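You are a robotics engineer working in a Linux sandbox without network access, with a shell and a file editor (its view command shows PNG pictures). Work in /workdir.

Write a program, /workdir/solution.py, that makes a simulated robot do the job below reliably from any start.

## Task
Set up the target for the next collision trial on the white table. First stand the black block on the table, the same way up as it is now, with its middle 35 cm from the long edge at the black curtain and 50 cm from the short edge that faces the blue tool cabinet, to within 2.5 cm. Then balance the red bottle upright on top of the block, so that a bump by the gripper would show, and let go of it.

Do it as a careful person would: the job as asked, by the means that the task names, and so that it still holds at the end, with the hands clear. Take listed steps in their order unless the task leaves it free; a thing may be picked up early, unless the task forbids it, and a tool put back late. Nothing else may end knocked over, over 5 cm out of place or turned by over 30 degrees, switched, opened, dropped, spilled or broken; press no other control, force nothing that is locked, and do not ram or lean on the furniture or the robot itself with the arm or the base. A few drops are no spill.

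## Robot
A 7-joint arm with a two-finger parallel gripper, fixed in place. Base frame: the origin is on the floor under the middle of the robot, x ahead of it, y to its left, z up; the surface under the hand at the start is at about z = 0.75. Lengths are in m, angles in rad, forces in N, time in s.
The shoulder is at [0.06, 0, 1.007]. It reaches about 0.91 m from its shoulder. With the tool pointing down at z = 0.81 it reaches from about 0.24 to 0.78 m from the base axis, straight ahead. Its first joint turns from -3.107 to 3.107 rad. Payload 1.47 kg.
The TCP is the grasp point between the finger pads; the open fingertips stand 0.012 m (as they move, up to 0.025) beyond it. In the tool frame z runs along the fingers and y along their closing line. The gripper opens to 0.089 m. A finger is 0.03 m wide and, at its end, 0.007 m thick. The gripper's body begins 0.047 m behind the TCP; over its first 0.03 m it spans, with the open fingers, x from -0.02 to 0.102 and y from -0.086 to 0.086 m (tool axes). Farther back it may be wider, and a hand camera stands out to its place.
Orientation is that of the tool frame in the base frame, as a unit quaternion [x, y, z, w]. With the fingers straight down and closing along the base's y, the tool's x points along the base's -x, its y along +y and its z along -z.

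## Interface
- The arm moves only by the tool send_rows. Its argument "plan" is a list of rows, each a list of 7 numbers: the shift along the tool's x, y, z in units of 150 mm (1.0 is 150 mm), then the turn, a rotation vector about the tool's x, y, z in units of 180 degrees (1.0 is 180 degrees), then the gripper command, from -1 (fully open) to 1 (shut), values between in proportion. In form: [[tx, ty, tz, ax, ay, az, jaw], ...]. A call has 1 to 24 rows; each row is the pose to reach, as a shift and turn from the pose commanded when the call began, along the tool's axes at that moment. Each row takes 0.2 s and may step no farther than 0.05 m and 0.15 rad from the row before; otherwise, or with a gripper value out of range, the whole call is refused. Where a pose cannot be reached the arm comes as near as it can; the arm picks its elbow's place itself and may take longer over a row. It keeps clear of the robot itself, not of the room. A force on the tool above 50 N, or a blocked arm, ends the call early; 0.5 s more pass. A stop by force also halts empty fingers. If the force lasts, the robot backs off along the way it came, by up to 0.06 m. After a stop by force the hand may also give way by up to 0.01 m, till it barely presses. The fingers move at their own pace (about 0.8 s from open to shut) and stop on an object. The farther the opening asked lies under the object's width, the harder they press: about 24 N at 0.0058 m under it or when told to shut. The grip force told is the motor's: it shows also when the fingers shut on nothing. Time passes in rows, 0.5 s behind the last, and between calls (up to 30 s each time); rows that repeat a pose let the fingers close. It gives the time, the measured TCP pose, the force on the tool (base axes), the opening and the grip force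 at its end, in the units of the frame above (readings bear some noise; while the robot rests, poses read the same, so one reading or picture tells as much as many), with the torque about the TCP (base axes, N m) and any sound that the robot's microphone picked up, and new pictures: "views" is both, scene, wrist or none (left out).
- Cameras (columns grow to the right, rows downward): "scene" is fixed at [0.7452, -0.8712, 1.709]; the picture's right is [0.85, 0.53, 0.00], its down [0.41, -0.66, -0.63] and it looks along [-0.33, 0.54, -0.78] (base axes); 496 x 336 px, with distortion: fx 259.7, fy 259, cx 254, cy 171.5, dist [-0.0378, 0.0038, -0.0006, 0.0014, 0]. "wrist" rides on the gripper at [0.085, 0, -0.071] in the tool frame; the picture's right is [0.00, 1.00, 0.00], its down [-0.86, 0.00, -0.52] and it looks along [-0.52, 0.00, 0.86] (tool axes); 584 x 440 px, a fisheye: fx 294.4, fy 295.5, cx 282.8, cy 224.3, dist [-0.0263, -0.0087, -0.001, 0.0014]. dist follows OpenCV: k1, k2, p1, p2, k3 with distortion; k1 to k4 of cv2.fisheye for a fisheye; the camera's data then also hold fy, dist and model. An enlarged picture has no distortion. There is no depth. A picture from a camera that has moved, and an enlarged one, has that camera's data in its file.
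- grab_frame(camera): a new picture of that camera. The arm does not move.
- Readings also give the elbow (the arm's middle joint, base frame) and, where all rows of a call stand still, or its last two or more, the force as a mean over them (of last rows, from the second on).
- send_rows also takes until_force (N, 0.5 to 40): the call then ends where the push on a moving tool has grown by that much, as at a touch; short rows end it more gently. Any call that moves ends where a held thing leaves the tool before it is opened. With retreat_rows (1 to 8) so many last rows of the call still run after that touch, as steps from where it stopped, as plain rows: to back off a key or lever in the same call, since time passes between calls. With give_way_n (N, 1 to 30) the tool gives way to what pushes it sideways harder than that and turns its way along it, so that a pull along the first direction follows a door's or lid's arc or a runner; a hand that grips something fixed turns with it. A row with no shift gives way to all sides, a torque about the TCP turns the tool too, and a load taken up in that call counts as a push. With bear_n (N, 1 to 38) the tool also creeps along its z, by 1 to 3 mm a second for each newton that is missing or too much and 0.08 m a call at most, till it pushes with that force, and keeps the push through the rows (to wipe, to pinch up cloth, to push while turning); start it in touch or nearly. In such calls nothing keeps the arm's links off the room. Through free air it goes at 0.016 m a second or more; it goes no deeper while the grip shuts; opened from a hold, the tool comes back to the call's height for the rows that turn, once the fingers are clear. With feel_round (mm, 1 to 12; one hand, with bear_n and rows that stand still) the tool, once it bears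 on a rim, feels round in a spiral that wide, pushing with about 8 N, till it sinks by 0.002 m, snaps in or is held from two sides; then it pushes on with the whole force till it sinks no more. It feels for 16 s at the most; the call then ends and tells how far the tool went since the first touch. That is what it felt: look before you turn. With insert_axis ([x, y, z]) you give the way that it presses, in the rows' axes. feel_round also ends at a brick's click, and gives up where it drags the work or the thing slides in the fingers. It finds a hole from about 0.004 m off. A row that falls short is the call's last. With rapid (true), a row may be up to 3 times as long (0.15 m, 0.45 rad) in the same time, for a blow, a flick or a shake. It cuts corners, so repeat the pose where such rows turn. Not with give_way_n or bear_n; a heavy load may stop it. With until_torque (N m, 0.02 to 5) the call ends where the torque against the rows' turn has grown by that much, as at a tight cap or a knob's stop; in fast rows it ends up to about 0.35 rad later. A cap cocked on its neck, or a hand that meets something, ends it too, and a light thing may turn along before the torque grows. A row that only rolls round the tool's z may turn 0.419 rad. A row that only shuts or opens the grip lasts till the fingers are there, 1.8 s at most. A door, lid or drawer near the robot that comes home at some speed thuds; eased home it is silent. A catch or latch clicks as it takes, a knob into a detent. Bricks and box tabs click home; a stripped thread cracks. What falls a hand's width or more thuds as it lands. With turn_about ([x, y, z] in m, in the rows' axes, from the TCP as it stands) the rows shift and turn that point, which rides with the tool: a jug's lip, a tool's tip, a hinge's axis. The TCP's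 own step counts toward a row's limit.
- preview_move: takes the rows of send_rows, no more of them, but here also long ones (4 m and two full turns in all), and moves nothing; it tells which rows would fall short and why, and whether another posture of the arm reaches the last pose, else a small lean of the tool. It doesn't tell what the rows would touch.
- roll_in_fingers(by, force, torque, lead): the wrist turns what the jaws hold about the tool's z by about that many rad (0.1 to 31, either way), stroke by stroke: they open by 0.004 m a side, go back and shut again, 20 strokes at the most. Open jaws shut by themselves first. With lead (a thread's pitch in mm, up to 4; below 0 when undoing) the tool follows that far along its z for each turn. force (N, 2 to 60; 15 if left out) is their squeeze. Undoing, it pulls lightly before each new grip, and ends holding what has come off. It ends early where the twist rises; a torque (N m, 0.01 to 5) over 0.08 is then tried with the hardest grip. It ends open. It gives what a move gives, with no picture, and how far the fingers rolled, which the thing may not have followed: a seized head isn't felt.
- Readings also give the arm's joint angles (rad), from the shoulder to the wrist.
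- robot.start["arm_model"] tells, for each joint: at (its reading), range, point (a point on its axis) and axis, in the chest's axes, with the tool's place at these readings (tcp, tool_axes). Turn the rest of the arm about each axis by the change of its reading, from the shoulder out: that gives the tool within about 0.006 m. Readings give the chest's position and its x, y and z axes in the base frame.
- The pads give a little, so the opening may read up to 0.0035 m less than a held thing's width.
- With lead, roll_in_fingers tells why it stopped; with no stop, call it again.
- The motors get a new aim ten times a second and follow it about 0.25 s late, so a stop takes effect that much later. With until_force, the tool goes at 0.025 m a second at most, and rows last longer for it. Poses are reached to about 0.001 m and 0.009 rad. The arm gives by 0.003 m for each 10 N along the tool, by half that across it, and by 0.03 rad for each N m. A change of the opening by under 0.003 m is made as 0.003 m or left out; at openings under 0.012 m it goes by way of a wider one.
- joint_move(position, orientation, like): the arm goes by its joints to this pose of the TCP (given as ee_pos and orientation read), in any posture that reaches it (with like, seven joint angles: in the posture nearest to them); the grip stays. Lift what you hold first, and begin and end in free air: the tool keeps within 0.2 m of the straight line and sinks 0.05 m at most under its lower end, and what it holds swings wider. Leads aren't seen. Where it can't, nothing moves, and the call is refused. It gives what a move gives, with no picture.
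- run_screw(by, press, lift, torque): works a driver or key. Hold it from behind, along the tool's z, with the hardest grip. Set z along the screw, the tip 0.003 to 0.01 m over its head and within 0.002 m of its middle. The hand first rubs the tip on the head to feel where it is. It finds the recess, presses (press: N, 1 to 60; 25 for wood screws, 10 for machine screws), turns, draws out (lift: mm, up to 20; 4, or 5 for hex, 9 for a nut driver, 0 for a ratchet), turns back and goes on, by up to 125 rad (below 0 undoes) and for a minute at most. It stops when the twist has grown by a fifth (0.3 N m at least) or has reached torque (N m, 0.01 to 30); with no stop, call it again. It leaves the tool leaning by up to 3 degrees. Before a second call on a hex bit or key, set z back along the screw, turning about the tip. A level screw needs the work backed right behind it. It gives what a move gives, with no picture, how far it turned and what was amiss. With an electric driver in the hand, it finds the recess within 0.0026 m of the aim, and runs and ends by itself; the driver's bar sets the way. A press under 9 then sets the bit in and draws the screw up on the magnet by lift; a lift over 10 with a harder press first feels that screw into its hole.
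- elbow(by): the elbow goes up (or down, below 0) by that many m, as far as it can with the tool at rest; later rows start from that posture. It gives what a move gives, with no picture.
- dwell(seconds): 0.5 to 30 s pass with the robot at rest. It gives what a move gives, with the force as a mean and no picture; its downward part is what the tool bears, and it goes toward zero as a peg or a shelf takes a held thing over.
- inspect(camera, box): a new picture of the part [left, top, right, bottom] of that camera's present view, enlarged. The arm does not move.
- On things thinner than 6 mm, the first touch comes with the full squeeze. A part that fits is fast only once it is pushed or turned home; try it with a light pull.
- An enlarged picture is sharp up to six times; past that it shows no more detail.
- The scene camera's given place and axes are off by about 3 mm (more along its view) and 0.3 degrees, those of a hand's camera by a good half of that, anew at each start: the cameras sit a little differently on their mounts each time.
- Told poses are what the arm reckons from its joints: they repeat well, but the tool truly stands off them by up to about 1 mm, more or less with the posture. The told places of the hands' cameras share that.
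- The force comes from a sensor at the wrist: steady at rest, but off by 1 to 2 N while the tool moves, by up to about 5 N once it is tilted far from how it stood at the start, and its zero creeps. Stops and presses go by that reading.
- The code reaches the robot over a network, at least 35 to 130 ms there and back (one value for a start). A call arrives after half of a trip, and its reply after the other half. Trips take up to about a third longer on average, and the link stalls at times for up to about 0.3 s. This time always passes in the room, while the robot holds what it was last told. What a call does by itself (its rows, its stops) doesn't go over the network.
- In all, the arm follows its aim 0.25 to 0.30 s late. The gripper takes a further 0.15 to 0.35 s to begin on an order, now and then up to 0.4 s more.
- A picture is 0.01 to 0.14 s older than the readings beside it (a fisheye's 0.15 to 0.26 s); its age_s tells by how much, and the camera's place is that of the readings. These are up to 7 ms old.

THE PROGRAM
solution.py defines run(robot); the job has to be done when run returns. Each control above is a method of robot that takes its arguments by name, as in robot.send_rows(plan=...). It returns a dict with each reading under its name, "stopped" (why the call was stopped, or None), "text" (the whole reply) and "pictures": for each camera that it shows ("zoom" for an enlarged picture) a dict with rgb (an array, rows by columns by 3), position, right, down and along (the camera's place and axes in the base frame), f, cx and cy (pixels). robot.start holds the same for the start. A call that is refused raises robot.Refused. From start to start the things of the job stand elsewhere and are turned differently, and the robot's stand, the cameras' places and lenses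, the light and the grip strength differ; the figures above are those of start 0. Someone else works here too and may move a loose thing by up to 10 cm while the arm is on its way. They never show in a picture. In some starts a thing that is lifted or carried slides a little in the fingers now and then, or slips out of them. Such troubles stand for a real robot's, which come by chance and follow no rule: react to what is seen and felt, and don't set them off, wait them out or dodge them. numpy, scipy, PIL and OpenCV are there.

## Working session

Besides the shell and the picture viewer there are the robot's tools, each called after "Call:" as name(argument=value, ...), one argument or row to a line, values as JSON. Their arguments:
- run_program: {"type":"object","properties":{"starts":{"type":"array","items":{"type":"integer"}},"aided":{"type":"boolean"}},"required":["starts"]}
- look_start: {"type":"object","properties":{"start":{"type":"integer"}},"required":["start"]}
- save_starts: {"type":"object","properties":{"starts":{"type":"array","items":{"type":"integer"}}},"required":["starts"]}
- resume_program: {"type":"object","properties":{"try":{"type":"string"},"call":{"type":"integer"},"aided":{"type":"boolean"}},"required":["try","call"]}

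Start 0 reads:
time: 0.0
ee_pos: [0.3451, -0.3088, 1.1292]
orientation: [-0.001, 1.0, 0.0, 0.0]
force: [0.0, 0.0, 0.0]
wrist_torque: [0.0, 0.0, 0.0]
width: 0.0889
finger_force: 0.0
joint angles: [-0.347, -0.195, -0.415, 1.765, -0.079, 1.557, 2.386]
elbow: [0.0441, -0.0168, 1.3041]
chest position: [0.0001, 0.0, 1.0072]
chest axes: [[1.0, 0.0004, 0.0], [-0.0004, 1.0, 0.0], [0.0, 0.0, 1.0]]
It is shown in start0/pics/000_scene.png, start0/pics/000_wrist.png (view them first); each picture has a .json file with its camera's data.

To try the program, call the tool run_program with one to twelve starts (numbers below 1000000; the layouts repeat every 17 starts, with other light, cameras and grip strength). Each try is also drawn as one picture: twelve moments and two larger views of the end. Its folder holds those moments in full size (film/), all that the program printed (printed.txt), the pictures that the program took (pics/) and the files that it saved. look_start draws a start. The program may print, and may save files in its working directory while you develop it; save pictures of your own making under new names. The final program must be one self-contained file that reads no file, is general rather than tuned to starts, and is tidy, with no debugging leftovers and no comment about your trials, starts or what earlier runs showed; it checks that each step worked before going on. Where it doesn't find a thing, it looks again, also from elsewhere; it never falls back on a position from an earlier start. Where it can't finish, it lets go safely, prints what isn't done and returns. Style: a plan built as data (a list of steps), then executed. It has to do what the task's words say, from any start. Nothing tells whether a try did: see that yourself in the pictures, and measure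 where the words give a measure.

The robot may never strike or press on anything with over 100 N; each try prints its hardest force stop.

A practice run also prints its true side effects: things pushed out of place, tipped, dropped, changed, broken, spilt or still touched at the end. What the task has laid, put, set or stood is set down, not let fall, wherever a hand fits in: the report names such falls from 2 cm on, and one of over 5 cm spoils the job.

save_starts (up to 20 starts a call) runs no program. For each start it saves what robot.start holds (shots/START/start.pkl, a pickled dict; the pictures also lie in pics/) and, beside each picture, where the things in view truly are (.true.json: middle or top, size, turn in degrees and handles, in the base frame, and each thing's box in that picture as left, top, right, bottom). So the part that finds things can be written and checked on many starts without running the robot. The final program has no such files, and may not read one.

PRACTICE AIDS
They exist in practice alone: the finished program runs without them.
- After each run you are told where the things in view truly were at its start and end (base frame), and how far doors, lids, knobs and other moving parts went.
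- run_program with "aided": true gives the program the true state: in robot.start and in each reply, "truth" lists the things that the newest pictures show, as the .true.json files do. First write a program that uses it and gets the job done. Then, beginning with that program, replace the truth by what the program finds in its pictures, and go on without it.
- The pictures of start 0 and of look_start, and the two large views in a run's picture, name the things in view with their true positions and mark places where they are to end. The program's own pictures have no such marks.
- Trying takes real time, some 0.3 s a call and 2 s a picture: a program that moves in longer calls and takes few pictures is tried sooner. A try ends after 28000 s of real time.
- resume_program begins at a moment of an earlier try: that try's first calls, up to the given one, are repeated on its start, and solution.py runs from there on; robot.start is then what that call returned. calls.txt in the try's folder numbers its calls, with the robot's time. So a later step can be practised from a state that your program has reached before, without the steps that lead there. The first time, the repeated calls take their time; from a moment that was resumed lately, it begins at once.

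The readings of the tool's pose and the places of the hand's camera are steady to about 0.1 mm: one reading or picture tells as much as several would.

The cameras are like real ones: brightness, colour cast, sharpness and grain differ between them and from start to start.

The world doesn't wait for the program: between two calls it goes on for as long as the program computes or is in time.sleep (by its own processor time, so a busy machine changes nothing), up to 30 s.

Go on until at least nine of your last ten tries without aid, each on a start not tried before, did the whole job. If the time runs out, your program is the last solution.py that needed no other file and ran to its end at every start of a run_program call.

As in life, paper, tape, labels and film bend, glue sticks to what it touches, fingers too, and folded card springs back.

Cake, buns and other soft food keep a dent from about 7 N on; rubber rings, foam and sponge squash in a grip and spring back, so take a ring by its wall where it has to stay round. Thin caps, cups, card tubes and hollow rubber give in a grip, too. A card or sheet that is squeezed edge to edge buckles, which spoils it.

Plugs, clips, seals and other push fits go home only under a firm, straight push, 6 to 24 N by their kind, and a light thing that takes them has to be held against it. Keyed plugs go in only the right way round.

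```bash
cd /workdir; ls -laR . | head -50; cat start0/pics/*.json; nproc; python3 -c "import cv2, scipy, numpy; print(cv2.__version__, scipy.__version__, numpy.__version__)"
```

```text
.:
total 16
drwxr-xr-x  4 agent agent 4096 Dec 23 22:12 .
drwxr-xr-x 22 root  root  4096 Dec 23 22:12 ..
drwxr-xr-x  2 agent agent 4096 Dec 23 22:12 pics
drwxr-xr-x  3 agent agent 4096 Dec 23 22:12 start0

./pics:
total 8
drwxr-xr-x 2 agent agent 4096 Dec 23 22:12 .
drwxr-xr-x 4 agent agent 4096 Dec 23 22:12 ..

./start0:
total 12
drwxr-xr-x 3 agent agent 4096 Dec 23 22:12 .
drwxr-xr-x 4 agent agent 4096 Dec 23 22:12 ..
drwxr-xr-x 2 agent agent 4096 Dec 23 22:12 pics

./start0/pics:
total 560
drwxr-xr-x 2 agent agent   4096 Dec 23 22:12 .
drwxr-xr-x 3 agent agent   4096 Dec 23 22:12 ..
-rw-r--r-- 1 agent agent    273 Jan  1  1970 000_scene.json
-rw-r--r-- 1 agent agent 223348 Jan  1  1970 000_scene.png
-rw-r--r-- 1 agent agent    269 Jan  1  1970 000_wrist.json
-rw-r--r-- 1 agent agent 330362 Jan  1  1970 000_wrist.png
{"position": [0.7452, -0.8712, 1.709], "right": [0.851, 0.5252, 0.0], "down": [0.4082, -0.6615, -0.6291], "along": [-0.3304, 0.5354, -0.7773], "f": 259.7, "cx": 254.0, "cy": 171.5, "fy": 259.0, "dist": [-0.0378, 0.0038, -0.0006, 0.0014, 0], "model": "radial", "age_s": 0.1}{"position": [0.26, -0.3094, 1.1986], "right": [-0.0013, 1.0, 0.0004], "down": [0.8559, 0.001, 0.5172], "along": [0.5172, 0.001, -0.8559], "f": 294.4, "cx": 282.8, "cy": 224.3, "fy": 295.5, "dist": [-0.0263, -0.0087, -0.001, 0.0014], "model": "fisheye", "age_s": 0.198}2
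4.12.0 1.16.1 2.3.5
```

View /workdir/start0/pics/000_scene.png

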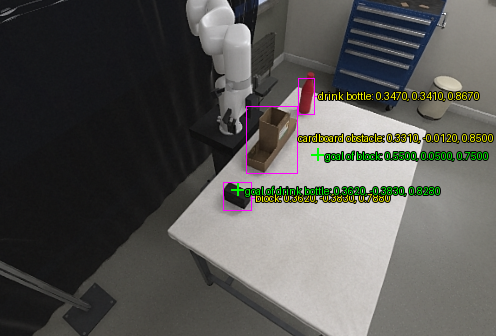

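View /workdir/start0/pics/000_wrist.png

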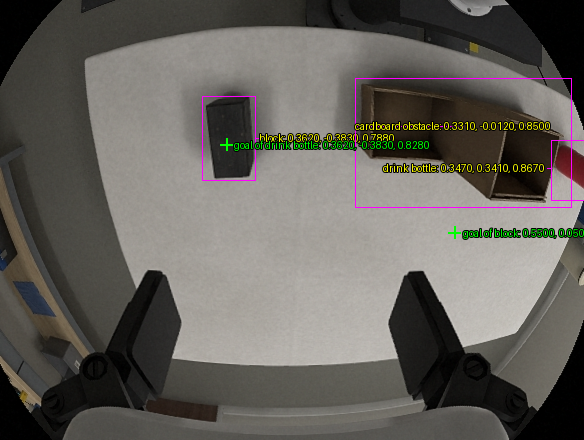

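Call:
save_starts(
  starts=[0,1,2,3,4,5,6,7,8,9,10,11,12,13,14,15,16],
)

```text
shots/0: start.pkl, pics/000_scene.true.json, pics/000_wrist.true.json
shots/1: start.pkl, pics/000_scene.true.json, pics/000_wrist.true.json
shots/2: start.pkl, pics/000_scene.true.json, pics/000_wrist.true.json
shots/3: start.pkl, pics/000_scene.true.json, pics/000_wrist.true.json
shots/4: start.pkl, pics/000_scene.true.json, pics/000_wrist.true.json
shots/5: start.pkl, pics/000_scene.true.json, pics/000_wrist.true.json
shots/6: start.pkl, pics/000_scene.true.json, pics/000_wrist.true.json
shots/7: start.pkl, pics/000_scene.true.json, pics/000_wrist.true.json
shots/8: start.pkl, pics/000_scene.true.json, pics/000_wrist.true.json
shots/9: start.pkl, pics/000_scene.true.json, pics/000_wrist.true.json
start 10: the simulator could not run this start; take another
shots/11: start.pkl, pics/000_scene.true.json, pics/000_wrist.true.json
shots/12: start.pkl, pics/000_scene.true.json, pics/000_wrist.true.json
shots/13: start.pkl, pics/000_scene.true.json, pics/000_wrist.true.json
shots/14: start.pkl, pics/000_scene.true.json, pics/000_wrist.true.json
shots/15: start.pkl, pics/000_scene.true.json, pics/000_wrist.true.json
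shots/16: start.pkl, pics/000_scene.true.json, pics/000_wrist.true.json
```

```bash
cd /workdir; ls -R shots/0; cat shots/0/pics/*.true.json; python3 -c "
import pickle
d=pickle.load(open('shots/0/start.pkl','rb'))
for k,v in d.items():
    if k=='pictures':
        for c,p in v.items(): print(c,{a:(b if a!='rgb' else b.shape) for a,b in p.items()})
    else: print(k,v)
"
```

```text
shots/0:
pics
start.pkl

shots/0/pics:
000_scene.json
000_scene.png
000_scene.true.json
000_wrist.json
000_wrist.png
000_wrist.true.json
{"time_s": 0.0, "things": [{"name": "block", "centre": [0.362, -0.383, 0.788], "size": [0.051, 0.104, 0.076], "yaw": 92.0, "tilt": 0, "foot_top_z": [0.75, 0.825], "box": [223, 182, 251, 210]}, {"name": "white table", "top": [0.485, -0.05, 0.75], "size": [1.16, 0.52], "yaw": 90.0}, {"name": "drink bottle", "centre": [0.347, 0.341, 0.867], "size": [0.069, 0.067, 0.235], "yaw": -174.0, "tilt": 0, "foot_top_z": [0.75, 0.985], "box": [298, 78, 314, 114]}, {"name": "cardboard obstacle", "centre": [0.331, -0.012, 0.85], "size": [0.356, 0.1, 0.2], "yaw": 92.0, "tilt": 0, "foot_top_z": [0.75, 0.95], "box": [246, 106, 297, 173]}]}{"time_s": 0.0, "things": [{"name": "block", "centre": [0.362, -0.383, 0.788], "size": [0.051, 0.104, 0.076], "yaw": 92.0, "tilt": 0, "foot_top_z": [0.75, 0.825], "box": [202, 96, 255, 180]}, {"name": "white table", "top": [0.485, -0.05, 0.75], "size": [1.16, 0.52], "yaw": 90.0}, {"name": "drink bottle", "centre": [0.347, 0.341, 0.867], "size": [0.069, 0.067, 0.235], "yaw": -174.0, "tilt": 0, "foot_top_z": [0.75, 0.985], "box": [551, 140, 601, 200]}, {"name": "cardboard obstacle", "centre": [0.331, -0.012, 0.85], "size": [0.356, 0.1, 0.2], "yaw": 92.0, "tilt": 0, "foot_top_z": [0.75, 0.95], "box": [355, 78, 571, 207]}]}stopped None
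text time: 0.0
ee_pos: [0.3451, -0.3088, 1.1292]
orientation: [-0.001, 1.0, 0.0, 0.0]
force: [0.0, 0.0, 0.0]
wrist_torque: [0.0, 0.0, 0.0]
width: 0.0889
finger_force: 0.0
joint angles: [-0.347, -0.195, -0.415, 1.765, -0.079, 1.557, 2.386]
elbow: [0.0441, -0.0168, 1.3041]
chest position: [0.0001, 0.0, 1.0072]
chest axes: [[1.0, 0.0004, 0.0], [-0.0004, 1.0, 0.0], [0.0, 0.0, 1.0]]
time 0.0
ee_pos [0.3451, -0.3088, 1.1292]
orientation [-0.001, 1.0, 0.0, 0.0]
force [0.0, 0.0, 0.0]
wrist_torque [0.0, 0.0, 0.0]
width 0.0889
finger_force 0.0
joint angles [-0.347, -0.195, -0.415, 1.765, -0.079, 1.557, 2.386]
elbow [0.0441, -0.0168, 1.3041]
chest position [0.0001, 0.0, 1.0072]
chest axes [[1.0, 0.0004, 0.0], [-0.0004, 1.0, 0.0], [0.0, 0.0, 1.0]]
scene {'position': array([ 0.7452, -0.8712,  1.709 ]), 'right': array([0.851 , 0.5252, 0.    ]), 'down': array([ 0.4082, -0.6615, -0.6291]), 'along': array([-0.3304,  0.5354, -0.7773]), 'f': 259.7, 'cx': 254.0, 'cy': 171.5, 'fy': 259.0, 'dist': array([-0.0378,  0.0038, -0.0006,  0.0014,  0.    ]), 'model': 'radial', 'age_s': 0.1, 'rgb': (336, 496, 3)}
wrist {'position': array([ 0.26  , -0.3094,  1.1986]), 'right': array([-1.3e-03,  1.0e+00,  4.0e-04]), 'down': array([0.8559, 0.001 , 0.5172]), 'along': array([ 0.5172,  0.001 , -0.8559]), 'f': 294.4, 'cx': 282.8, 'cy': 224.3, 'fy': 295.5, 'dist': array([-0.0263, -0.0087, -0.001 ,  0.0014]), 'model': 'fisheye', 'age_s': 0.198, 'rgb': (440, 584, 3)}
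arm_model {'at': [-0.3475, -0.1946, -0.41626, 1.76418, -0.07837, 1.55614, 2.38534], 'range': [[-3.05433, 3.05433], [-2.02458, 2.05949], [-3.05433, 3.05433], [-0.05236, 3.15905], [-3.05433, 3.05433], [-1.65806, 3.10669], [-3.05433, 3.05433]], 'point': [[0.06, 0.0, 0.0], [0.06, 0.0, 0.0], [0.0067, 0.0193, 0.2875], [0.0438, -0.0167, 0.2968], [0.2897, -0.2567, 0.3689], [0.2897, -0.2567, 0.3689], [0.345, -0.3088, 0.2719]], 'axis': [[0.0, 0.0, 1.0], [0.3405, 0.9402, 0.0], [-0.1818, 0.0659, 0.9811], [0.6845, 0.7248, 0.0782], [0.7278, -0.6856, -0.0149], [0.6857, 0.7279, -0.0002], [-0.0003, 0.0001, -1.0]], 'slides': [False, False, False, False, False, False, False], 'tcp': [0.345, -0.3088, 0.1221], 'tool_axes': [[-1.0, -0.0007, 0.0003], [-0.0007, 1.0, 0.0001], [-0.0003, 0.0001, -1.0]]}
```

```bash
cd /workdir; cat > mont.py <<'E'
import pickle,glob,numpy as np,cv2,json
ids=sorted(int(p.split('/')[1]) for p in glob.glob('shots/*'))
for cam in ['scene','wrist']:
    ims=[]
    for i in ids[:16]:
        d=pickle.load(open(f'shots/{i}/start.pkl','rb'))
        im=d['pictures'][cam]['rgb'][:,:,::-1].copy()
        cv2.putText(im,str(i),(5,25),0,0.9,(0,255,255),2)
        ims.append(im)
    print([x.shape for x in ims])
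    cv2.imwrite(f'm_{cam}.png',np.vstack([np.hstack(ims[r*4:r*4+4]) for r in range(4)]))
for i in ids:
    d=pickle.load(open(f'shots/{i}/start.pkl','rb'))
    print(i,d['ee_pos'],d['orientation'],d['pictures']['scene']['position'])
    print('  ',open(f'shots/{i}/pics/000_scene.true.json').read().replace('\n',''))
E
python3 mont.py
```

```text
[(336, 496, 3), (336, 496, 3), (336, 496, 3), (336, 496, 3), (336, 496, 3), (336, 496, 3), (336, 496, 3), (336, 496, 3), (336, 496, 3), (336, 496, 3), (336, 496, 3), (336, 496, 3), (336, 496, 3), (336, 496, 3), (336, 496, 3), (336, 496, 3)]
[(440, 584, 3), (440, 584, 3), (440, 584, 3), (440, 584, 3), (440, 584, 3), (440, 584, 3), (440, 584, 3), (440, 584, 3), (440, 584, 3), (440, 584, 3), (440, 584, 3), (440, 584, 3), (440, 584, 3), (440, 584, 3), (440, 584, 3), (440, 584, 3)]
0 [0.3451, -0.3088, 1.1292] [-0.001, 1.0, 0.0, 0.0] [ 0.7452 -0.8712  1.709 ]
   {"time_s": 0.0, "things": [{"name": "block", "centre": [0.362, -0.383, 0.788], "size": [0.051, 0.104, 0.076], "yaw": 92.0, "tilt": 0, "foot_top_z": [0.75, 0.825], "box": [223, 182, 251, 210]}, {"name": "white table", "top": [0.485, -0.05, 0.75], "size": [1.16, 0.52], "yaw": 90.0}, {"name": "drink bottle", "centre": [0.347, 0.341, 0.867], "size": [0.069, 0.067, 0.235], "yaw": -174.0, "tilt": 0, "foot_top_z": [0.75, 0.985], "box": [298, 78, 314, 114]}, {"name": "cardboard obstacle", "centre": [0.331, -0.012, 0.85], "size": [0.356, 0.1, 0.2], "yaw": 92.0, "tilt": 0, "foot_top_z": [0.75, 0.95], "box": [246, 106, 297, 173]}]}
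1 [0.3764, 0.1034, 1.1779] [0.0, 1.0, 0.001, 0.0] [0.9074 0.5389 1.8944]
   {"time_s": 0.0, "things": [{"name": "block", "centre": [0.33, -0.482, 0.788], "size": [0.051, 0.104, 0.076], "yaw": 92.0, "tilt": 0, "foot_top_z": [0.75, 0.825], "box": [175, 117, 202, 145]}, {"name": "white table", "top": [0.535, 0.0, 0.75], "size": [1.16, 0.52], "yaw": 90.0}, {"name": "drink bottle", "centre": [0.313, 0.334, 0.867], "size": [0.069, 0.067, 0.235], "yaw": -59.0, "tilt": 0, "foot_top_z": [0.75, 0.985], "box": [327, 222, 355, 264]}, {"name": "drink bottle cap", "centre": [0.313, 0.334, 0.978], "size": [0.034, 0.034, 0.02], "yaw": -59.0, "tilt": 0, "foot_top_z": [0.968, 0.988], "box": [344, 215, 357, 228]}, {"name": "cardboard flap", "centre": [0.379, 0.163, 0.814], "handles": [[0.429, 0.17, 0.814]], "moves": "turns", "axis": [0.02, -1.0, 0.0], "pivot": [0.328, 0.158, 0.813], "now": -0.0, "shut_open": [0.0, 150.0], "box": [267, 207, 309, 248]}, {"name": "cardboard obstacle", "centre": [0.381, 0.04, 0.85], "size": [0.356, 0.1, 0.2], "yaw": 91.0, "tilt": 0, "foot_top_z": [0.75, 0.95], "box": [221, 166, 309, 253]}]}
2 [0.3339, -0.3204, 1.1426] [0.0, 1.0, 0.001, 0.0] [0.7194 0.2947 1.8863]
   {"time_s": 0.0, "things": [{"name": "block", "centre": [0.082, -0.41, 0.788], "size": [0.051, 0.104, 0.076], "yaw": 47.0, "tilt": 0, "foot_top_z": [0.75, 0.825], "box": [253, 108, 276, 127]}, {"name": "white table", "top": [0.414, -0.414, 0.75], "size": [1.16, 0.52], "yaw": 45.0}, {"name": "drink bottle", "centre": [0.518, 0.011, 0.867], "size": [0.069, 0.067, 0.235], "yaw": 96.0, "tilt": 0, "foot_top_z": [0.75, 0.985], "box": [237, 222, 257, 251]}, {"name": "cardboard obstacle", "centre": [0.305, -0.206, 0.85], "size": [0.356, 0.1, 0.2], "yaw": 46.0, "tilt": 0, "foot_top_z": [0.75, 0.95], "box": [239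, 133, 270, 213]}, {"name": "cardboard flap", "centre": [0.39, -0.118, 0.814], "handles": [[0.431, -0.147, 0.814]], "moves": "turns", "axis": [-0.69, -0.73, 0.0], "pivot": [0.35, -0.085, 0.813], "now": -0.0, "shut_open": [0.0, 150.0], "box": [238, 179, 266, 208]}, {"name": "drink bottle cap", "centre": [0.518, 0.011, 0.978], "size": [0.034, 0.034, 0.02], "yaw": 96.0, "tilt": 0, "foot_top_z": [0.968, 0.988], "box": [241, 215, 251, 227]}]}
3 [0.3247, -0.3296, 1.1459] [0.0, 1.0, 0.001, 0.0] [ 0.5581 -0.9341  1.6788]
   {"time_s": 0.0, "things": [{"name": "block", "centre": [0.419, -0.419, 0.788], "size": [0.051, 0.104, 0.076], "yaw": 92.0, "tilt": 0, "foot_top_z": [0.75, 0.825], "box": [237, 207, 267, 232]}, {"name": "white table", "top": [0.485, -0.05, 0.75], "size": [1.16, 0.52], "yaw": 90.0}, {"name": "drink bottle", "centre": [0.423, 0.446, 0.867], "size": [0.069, 0.067, 0.235], "yaw": -170.0, "tilt": 0, "foot_top_z": [0.75, 0.985], "box": [283, 70, 297, 106]}, {"name": "cardboard obstacle", "centre": [0.331, -0.159, 0.85], "size": [0.356, 0.1, 0.2], "yaw": 92.0, "tilt": 0, "foot_top_z": [0.75, 0.95], "box": [225, 130, 266, 205]}, {"name": "cardboard flap", "centre": [0.329, -0.036, 0.814], "handles": [[0.379, -0.029, 0.814]], "moves": "turns", "axis": [0.03, -1.0, 0.0], "pivot": [0.278, -0.041, 0.813], "now": -0.0, "shut_open": [0.0, 150.0], "box": [261, 138, 267, 156]}]}
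4 [0.4205, -0.1357, 1.0796] [0.001, 1.0, 0.001, 0.0] [-0.4555 -0.8855  1.6691]
   {"time_s": 0.0, "things": [{"name": "block", "centre": [0.016, -0.549, 0.788], "size": [0.051, 0.104, 0.076], "yaw": 47.0, "tilt": 0, "foot_top_z": [0.75, 0.825], "box": [215, 233, 253, 268]}, {"name": "white table", "top": [0.343, -0.414, 0.75], "size": [1.16, 0.52], "yaw": 45.0}, {"name": "drink bottle", "centre": [0.606, -0.079, 0.867], "size": [0.069, 0.067, 0.235], "yaw": 34.0, "tilt": 0, "foot_top_z": [0.75, 0.985], "box": [205, 79, 223, 124]}, {"name": "drink bottle cap", "centre": [0.606, -0.079, 0.978], "size": [0.034, 0.034, 0.02], "yaw": 34.0, "tilt": 0, "foot_top_z": [0.968, 0.988], "box": [207, 72, 216, 80]}, {"name": "cardboard flap", "centre": [0.282, -0.253, 0.814], "handles": [[0.323, -0.283, 0.814]], "moves": "turns", "axis": [-0.69, -0.73, 0.0], "pivot": [0.243, -0.221, 0.813], "now": -0.0, "shut_open": [0.0, 150.0]}, {"name": "cardboard obstacle", "centre": [0.197, -0.342, 0.85], "size": [0.356, 0.1, 0.2], "yaw": 46.0, "tilt": 0, "foot_top_z": [0.75, 0.95], "box": [189, 142, 239, 238]}]}
5 [0.1594, -0.3587, 1.0929] [0.001, 1.0, 0.0, 0.0] [0.6956 0.1137 1.9214]
   {"time_s": 0.0, "things": [{"name": "block", "centre": [0.124, -0.359, 0.788], "size": [0.051, 0.104, 0.076], "yaw": 47.0, "tilt": 0, "foot_top_z": [0.75, 0.825], "box": [249, 115, 277, 137]}, {"name": "white table", "top": [0.307, -0.449, 0.75], "size": [1.16, 0.52], "yaw": 45.0}, {"name": "drink bottle", "centre": [0.52, -0.05, 0.867], "size": [0.069, 0.067, 0.235], "yaw": 148.0, "tilt": 0, "foot_top_z": [0.75, 0.985], "box": [242, 236, 265, 265]}, {"name": "cardboard obstacle", "centre": [0.321, -0.218, 0.85], "size": [0.356, 0.1, 0.2], "yaw": 46.0, "tilt": 0, "foot_top_z": [0.75, 0.95], "box": [239, 133, 275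, 232]}, {"name": "cardboard flap", "centre": [0.406, -0.13, 0.814], "handles": [[0.447, -0.159, 0.814]], "moves": "turns", "axis": [-0.69, -0.73, 0.0], "pivot": [0.367, -0.097, 0.813], "now": -0.0, "shut_open": [0.0, 150.0], "box": [243, 194, 275, 229]}]}
6 [0.3632, -0.1503, 1.1118] [0.0, 1.0, -0.001, 0.0] [0.7007 0.984  1.5841]
   {"time_s": 0.0, "things": [{"name": "block", "centre": [0.424, -0.466, 0.788], "size": [0.051, 0.104, 0.076], "yaw": 92.0, "tilt": 0, "foot_top_z": [0.75, 0.825], "box": [161, 120, 187, 142]}, {"name": "white table", "top": [0.535, 0.0, 0.75], "size": [1.16, 0.52], "yaw": 90.0}, {"name": "drink bottle", "centre": [0.315, 0.556, 0.867], "size": [0.069, 0.067, 0.235], "yaw": -41.0, "tilt": 0, "foot_top_z": [0.75, 0.985], "box": [301, 243, 332, 307]}, {"name": "cardboard obstacle", "centre": [0.381, 0.105, 0.85], "size": [0.356, 0.1, 0.2], "yaw": 92.0, "tilt": 0, "foot_top_z": [0.75, 0.95], "box": [197, 149, 263, 242]}]}
7 [0.393, -0.1266, 1.1004] [0.001, 1.0, -0.001, 0.0] [ 1.3179 -0.1412  1.701 ]
   {"time_s": 0.0, "things": [{"name": "block", "centre": [0.506, -0.368, 0.788], "size": [0.051, 0.104, 0.076], "yaw": 92.0, "tilt": 0, "foot_top_z": [0.75, 0.825], "box": [143, 181, 166, 225]}, {"name": "white table", "top": [0.485, 0.0, 0.75], "size": [1.16, 0.52], "yaw": 90.0}, {"name": "drink bottle", "centre": [0.536, 0.382, 0.867], "size": [0.069, 0.067, 0.235], "yaw": -93.0, "tilt": 0, "foot_top_z": [0.75, 0.985], "box": [394, 151, 431, 212]}, {"name": "cardboard obstacle", "centre": [0.364, 0.074, 0.85], "size": [0.356, 0.1, 0.2], "yaw": 91.0, "tilt": 0, "foot_top_z": [0.75, 0.95], "box": [240, 111, 355, 184]}, {"name": "cardboard flap", "centre": [0.362, 0.197, 0.814], "handles": [[0.412, 0.204, 0.814]], "moves": "turns", "axis": [0.02, -1.0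, 0.0], "pivot": [0.311, 0.192, 0.813], "now": -0.0, "shut_open": [0.0, 150.0], "box": [321, 142, 358, 166]}]}
8 [-0.09, -0.4099, 1.0746] [0.0, 1.0, 0.0, 0.0] [ 1.2549 -0.3993  1.5486]
   {"time_s": 0.0, "things": [{"name": "block", "centre": [-0.018, -0.774, 0.788], "size": [0.051, 0.104, 0.076], "yaw": 47.0, "tilt": 0, "foot_top_z": [0.75, 0.825], "box": [126, 155, 159, 186]}, {"name": "white table", "top": [0.308, -0.449, 0.75], "size": [1.16, 0.52], "yaw": 45.0}, {"name": "drink bottle", "centre": [0.504, -0.261, 0.867], "size": [0.069, 0.067, 0.235], "yaw": 72.0, "tilt": 0, "foot_top_z": [0.75, 0.985], "box": [281, 215, 311, 286]}, {"name": "cardboard obstacle", "centre": [0.199, -0.339, 0.85], "size": [0.356, 0.1, 0.2], "yaw": 46.0, "tilt": 0, "foot_top_z": [0.75, 0.95], "box": [212, 148, 312, 235]}]}
9 [0.2834, -0.3783, 1.1243] [0.0, 1.0, 0.0, 0.0] [ 0.6545 -0.9516  1.8818]
   {"time_s": 0.0, "things": [{"name": "block", "centre": [0.063, -0.38, 0.788], "size": [0.051, 0.104, 0.076], "yaw": 47.0, "tilt": 0, "foot_top_z": [0.75, 0.825], "box": [188, 137, 206, 169]}, {"name": "white table", "top": [0.378, -0.378, 0.75], "size": [1.16, 0.52], "yaw": 45.0}, {"name": "drink bottle", "centre": [0.659, -0.043, 0.867], "size": [0.069, 0.067, 0.235], "yaw": 114.0, "tilt": 0, "foot_top_z": [0.75, 0.985], "box": [352, 124, 378, 164]}, {"name": "cardboard obstacle", "centre": [0.39, -0.149, 0.85], "size": [0.356, 0.1, 0.2], "yaw": 46.0, "tilt": 0, "foot_top_z": [0.75, 0.95], "box": [248, 107, 337, 169]}]}
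11 [0.3551, -0.1504, 1.1174] [0.0, 1.0, 0.0, 0.0] [1.4807 0.6868 1.843 ]
   {"time_s": 0.0, "things": [{"name": "block", "centre": [0.411, -0.479, 0.788], "size": [0.051, 0.104, 0.076], "yaw": 92.0, "tilt": 0, "foot_top_z": [0.75, 0.825], "box": [155, 160, 181, 188]}, {"name": "white table", "top": [0.535, 0.0, 0.75], "size": [1.16, 0.52], "yaw": 90.0}, {"name": "drink bottle", "centre": [0.395, 0.241, 0.867], "size": [0.069, 0.067, 0.235], "yaw": 121.0, "tilt": 0, "foot_top_z": [0.75, 0.985], "box": [311, 197, 334, 250]}, {"name": "cardboard obstacle", "centre": [0.381, -0.102, 0.85], "size": [0.356, 0.1, 0.2], "yaw": 91.0, "tilt": 0, "foot_top_z": [0.75, 0.95], "box": [200, 155, 290, 230]}, {"name": "cardboard flap", "centre": [0.379, 0.021, 0.814], "handles": [[0.429, 0.028, 0.814]], "moves": "turns", "axis": [0.03, -1.0, 0.0], "pivot": [0.328, 0.016, 0.813], "now": -0.0, "shut_open": [0.0, 150.0], "box": [251, 193, 290, 220]}, {"name": "drink bottle cap", "centre": [0.395, 0.241, 0.978], "size": [0.034, 0.034, 0.02], "yaw": 121.0, "tilt": 0, "foot_top_z": [0.968, 0.988], "box": [322, 187, 332, 198]}]}
12 [0.222, -0.3647, 1.0944] [-0.001, 1.0, 0.0, 0.0] [1.4039 0.0507 1.5293]
   {"time_s": 0.0, "things": [{"name": "block", "centre": [0.251, -0.449, 0.788], "size": [0.051, 0.104, 0.076], "yaw": 92.0, "tilt": 0, "foot_top_z": [0.75, 0.825], "box": [169, 165, 191, 195]}, {"name": "white table", "top": [0.485, -0.05, 0.75], "size": [1.16, 0.52], "yaw": 90.0}, {"name": "drink bottle", "centre": [0.317, 0.277, 0.867], "size": [0.069, 0.067, 0.235], "yaw": 176.0, "tilt": 0, "foot_top_z": [0.75, 0.985], "box": [365, 164, 393, 223]}, {"name": "cardboard obstacle", "centre": [0.331, -0.17, 0.85], "size": [0.356, 0.1, 0.2], "yaw": 92.0, "tilt": 0, "foot_top_z": [0.75, 0.95], "box":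 [194, 150, 297, 220]}, {"name": "cardboard flap", "centre": [0.329, -0.047, 0.814], "handles": [[0.379, -0.04, 0.814]], "moves": "turns", "axis": [0.03, -1.0, 0.0], "pivot": [0.278, -0.052, 0.813], "now": -0.0, "shut_open": [0.0, 150.0], "box": [263, 186, 299, 206]}]}
13 [0.3891, 0.0401, 1.0886] [0.0, 1.0, -0.001, 0.0] [1.3992 1.3316 2.0055]
   {"time_s": 0.0, "things": [{"name": "block", "centre": [0.469, -0.504, 0.788], "size": [0.051, 0.104, 0.076], "yaw": 92.0, "tilt": 0, "foot_top_z": [0.75, 0.825], "box": [181, 144, 204, 165]}, {"name": "white table", "top": [0.585, 0.0, 0.75], "size": [1.16, 0.52], "yaw": 90.0}, {"name": "drink bottle", "centre": [0.446, 0.488, 0.867], "size": [0.069, 0.067, 0.235], "yaw": -172.0, "tilt": 0, "foot_top_z": [0.75, 0.985], "box": [316, 221, 337, 269]}, {"name": "cardboard flap", "centre": [0.429, 0.036, 0.814], "handles": [[0.479, 0.043, 0.814]], "moves": "turns", "axis": [0.03, -1.0, 0.0], "pivot": [0.378, 0.031, 0.813], "now": -0.0, "shut_open": [0.0, 150.0], "box": [242, 184, 274, 206]}, {"name": "cardboard obstacle", "centre": [0.431, -0.087, 0.85], "size": [0.356, 0.1, 0.2], "yaw": 92.0, "tilt": 0, "foot_top_z": [0.75, 0.95], "box": [213, 150, 275, 215]}]}
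14 [0.0973, -0.4771, 1.1179] [-0.001, 1.0, 0.0, 0.0] [ 1.0094 -0.0935  1.8439]
   {"time_s": 0.0, "things": [{"name": "block", "centre": [-0.003, -0.563, 0.788], "size": [0.051, 0.104, 0.076], "yaw": 47.0, "tilt": 0, "foot_top_z": [0.75, 0.825], "box": [200, 112, 228, 139]}, {"name": "white table", "top": [0.343, -0.414, 0.75], "size": [1.16, 0.52], "yaw": 45.0}, {"name": "drink bottle", "centre": [0.34, -0.094, 0.867], "size": [0.069, 0.067, 0.235], "yaw": 1.0, "tilt": 0, "foot_top_z": [0.75, 0.985], "box": [294, 186, 317, 227]}, {"name": "cardboard obstacle", "centre": [0.17, -0.368, 0.85], "size": [0.356, 0.1, 0.2], "yaw": 46.0, "tilt": 0, "foot_top_z": [0.75, 0.95], "box": [213, 121, 280, 205]}, {"name": "cardboard flap", "centre": [0.255, -0.28, 0.814], "handles": [[0.296, -0.31, 0.814]], "moves": "turns", "axis": [-0.69, -0.73, 0.0], "pivot": [0.216, -0.248, 0.813], "now": -0.0, "shut_open": [0.0, 150.0], "box": [241, 165, 279, 198]}]}
15 [0.3859, -0.0646, 1.155] [0.0, 1.0, 0.001, 0.0] [-0.2336 -0.9892  1.7888]
   {"time_s": 0.0, "things": [{"name": "block", "centre": [0.176, -0.436, 0.788], "size": [0.051, 0.104, 0.076], "yaw": 47.0, "tilt": 0, "foot_top_z": [0.75, 0.825], "box": [226, 171, 252, 190]}, {"name": "white table", "top": [0.378, -0.449, 0.75], "size": [1.16, 0.52], "yaw": 45.0}, {"name": "drink bottle", "centre": [0.605, -0.168, 0.867], "size": [0.069, 0.067, 0.235], "yaw": -12.0, "tilt": 0, "foot_top_z": [0.75, 0.985], "box": [263, 75, 277, 112]}, {"name": "drink bottle cap", "centre": [0.605, -0.168, 0.978], "size": [0.034, 0.034, 0.02], "yaw": -12.0, "tilt": 0, "foot_top_z": [0.968, 0.988], "box": [268, 68, 275, 76]}, {"name": "cardboard flap", "centre": [0.469, -0.137, 0.814], "handles": [[0.51, -0.167, 0.814]], "moves": "turns", "axis": [-0.69, -0.73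, 0.0], "pivot": [0.43, -0.105, 0.813], "now": -0.0, "shut_open": [0.0, 150.0]}, {"name": "cardboard obstacle", "centre": [0.384, -0.226, 0.85], "size": [0.356, 0.1, 0.2], "yaw": 46.0, "tilt": 0, "foot_top_z": [0.75, 0.95], "box": [231, 94, 256, 164]}, {"name": "depth camera", "centre": [0.394, 0.175, 0.783], "handles": [[0.341, 0.121, 0.783]], "moves": "turns", "axis": [0.71, 0.71, 0.0], "pivot": [0.389, 0.171, 0.762], "now": 5.0, "shut_open": [5.0, -20.0], "box": [189, 77, 206, 104]}]}
16 [0.2803, -0.4346, 1.0903] [-0.001, 1.0, 0.0, 0.0] [1.0744 0.5202 1.685 ]
   {"time_s": 0.0, "things": [{"name": "block", "centre": [0.343, -0.54, 0.788], "size": [0.051, 0.104, 0.076], "yaw": 92.0, "tilt": 0, "foot_top_z": [0.75, 0.825], "box": [159, 140, 189, 171]}, {"name": "white table", "top": [0.485, -0.1, 0.75], "size": [1.16, 0.52], "yaw": 90.0}, {"name": "drink bottle", "centre": [0.532, 0.285, 0.867], "size": [0.069, 0.067, 0.235], "yaw": -51.0, "tilt": 0, "foot_top_z": [0.75, 0.985], "box": [310, 270, 344, 333]}]}
```

View /workdir/m_scene.png

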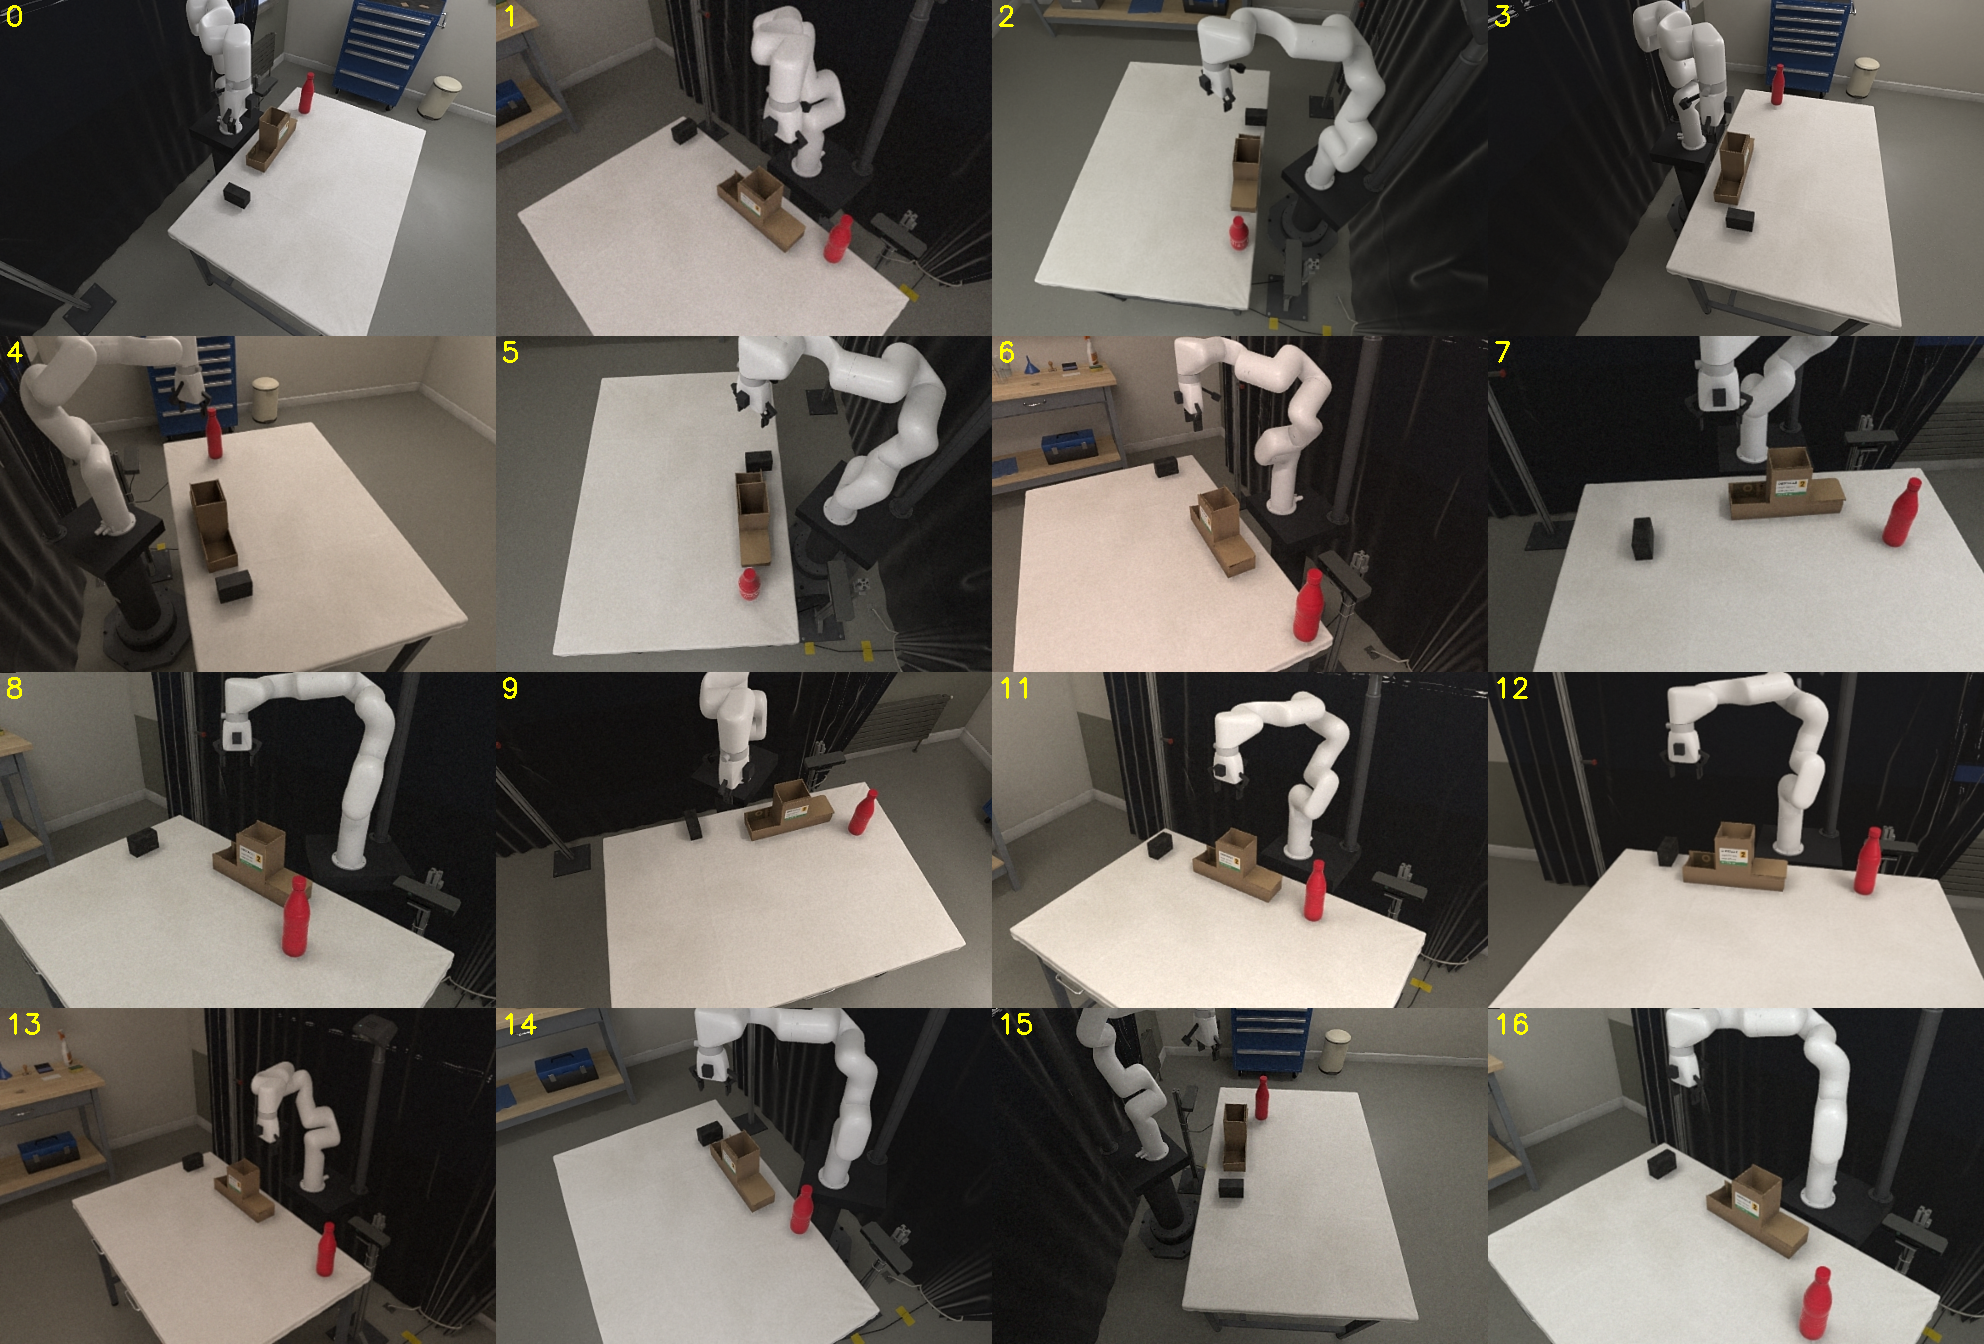

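View /workdir/m_wrist.png

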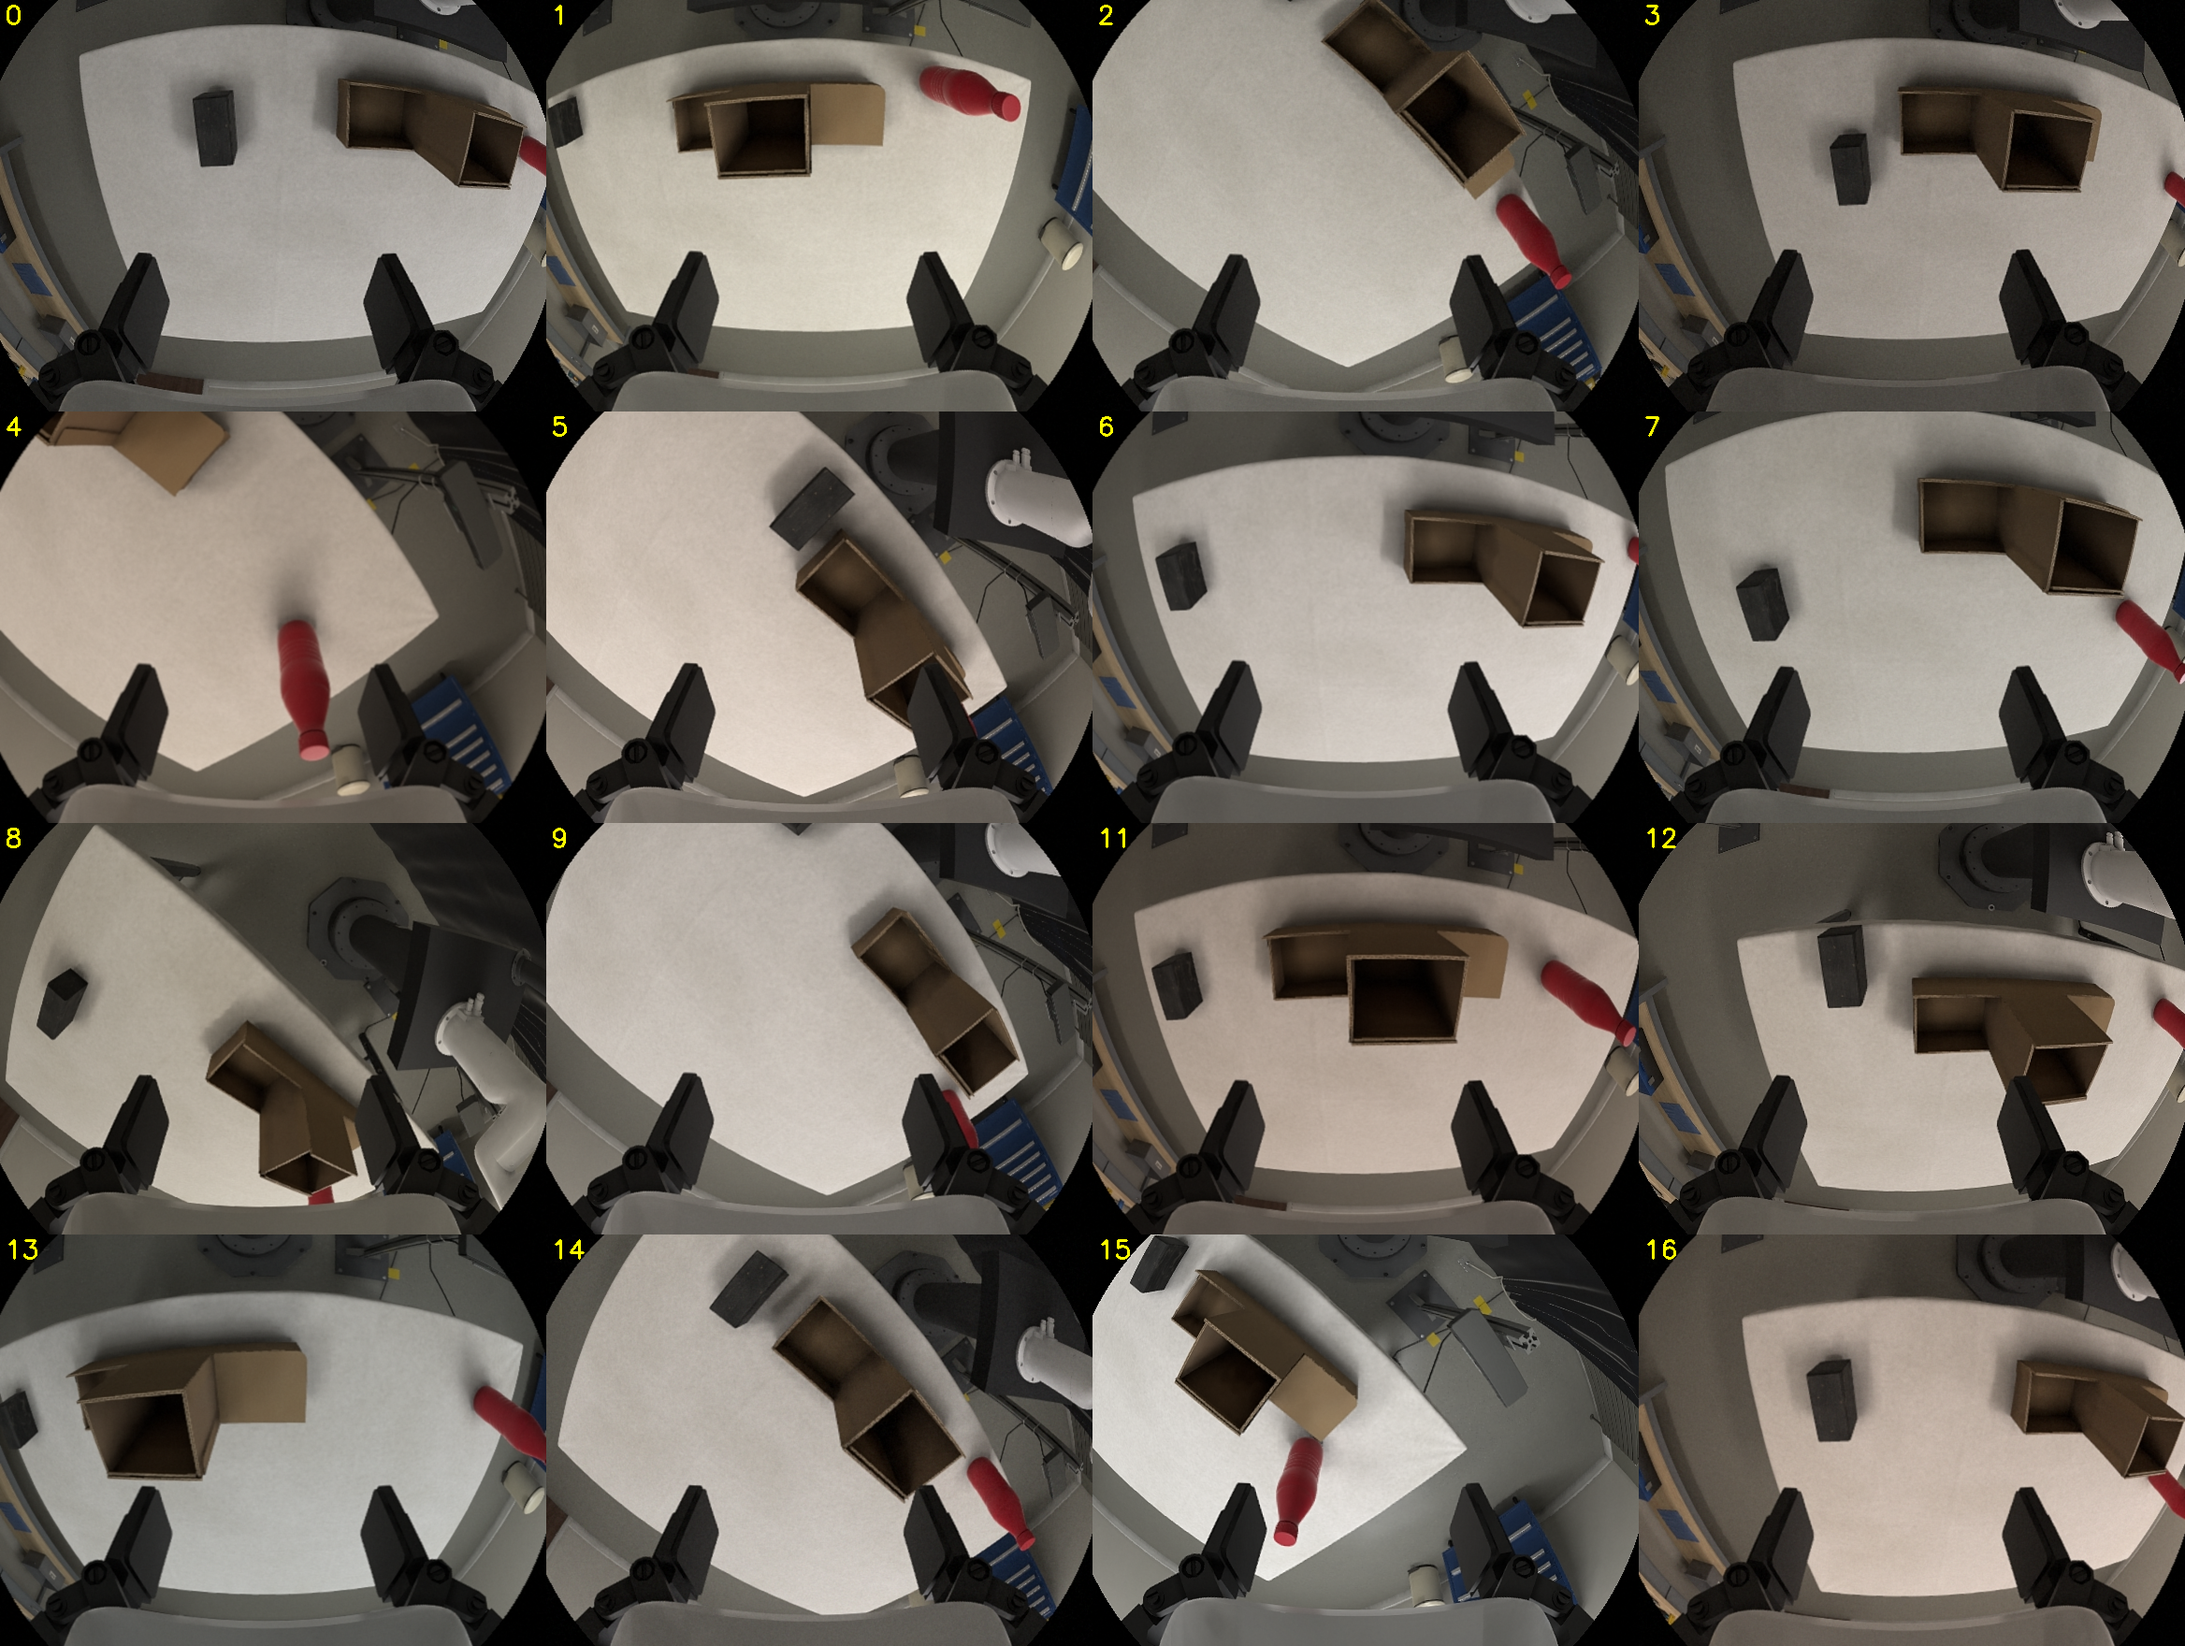

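Call:
look_start(
  start=8,
)

```text
time: 0.0
ee_pos: [-0.09, -0.4099, 1.0746]
orientation: [0.0, 1.0, 0.0, 0.0]
force: [0.0, 0.0, 0.0]
wrist_torque: [0.0, 0.0, 0.0]
width: 0.0887
finger_force: 0.1
joint angles: [-1.908, -0.143, -0.012, 1.888, -0.002, 1.396, 1.22]
elbow: [0.056, -0.0089, 1.305]
chest position: [0.0, -0.0, 1.0071]
chest axes: [[1.0, 0.0, 0.0], [0.0, 1.0, 0.0], [0.0, 0.0, 1.0]]
pictures: runs/002_start8/pics/000_scene.png, runs/002_start8/pics/000_wrist.png
```

Call:
save_starts(
  starts=[17,18,25,27,44,61],
)

```text
shots/17: start.pkl, pics/000_scene.true.json, pics/000_wrist.true.json
shots/18: start.pkl, pics/000_scene.true.json, pics/000_wrist.true.json
shots/25: start.pkl, pics/000_scene.true.json, pics/000_wrist.true.json
shots/27: start.pkl, pics/000_scene.true.json, pics/000_wrist.true.json
shots/44: start.pkl, pics/000_scene.true.json, pics/000_wrist.true.json
shots/61: start.pkl, pics/000_scene.true.json, pics/000_wrist.true.json
```

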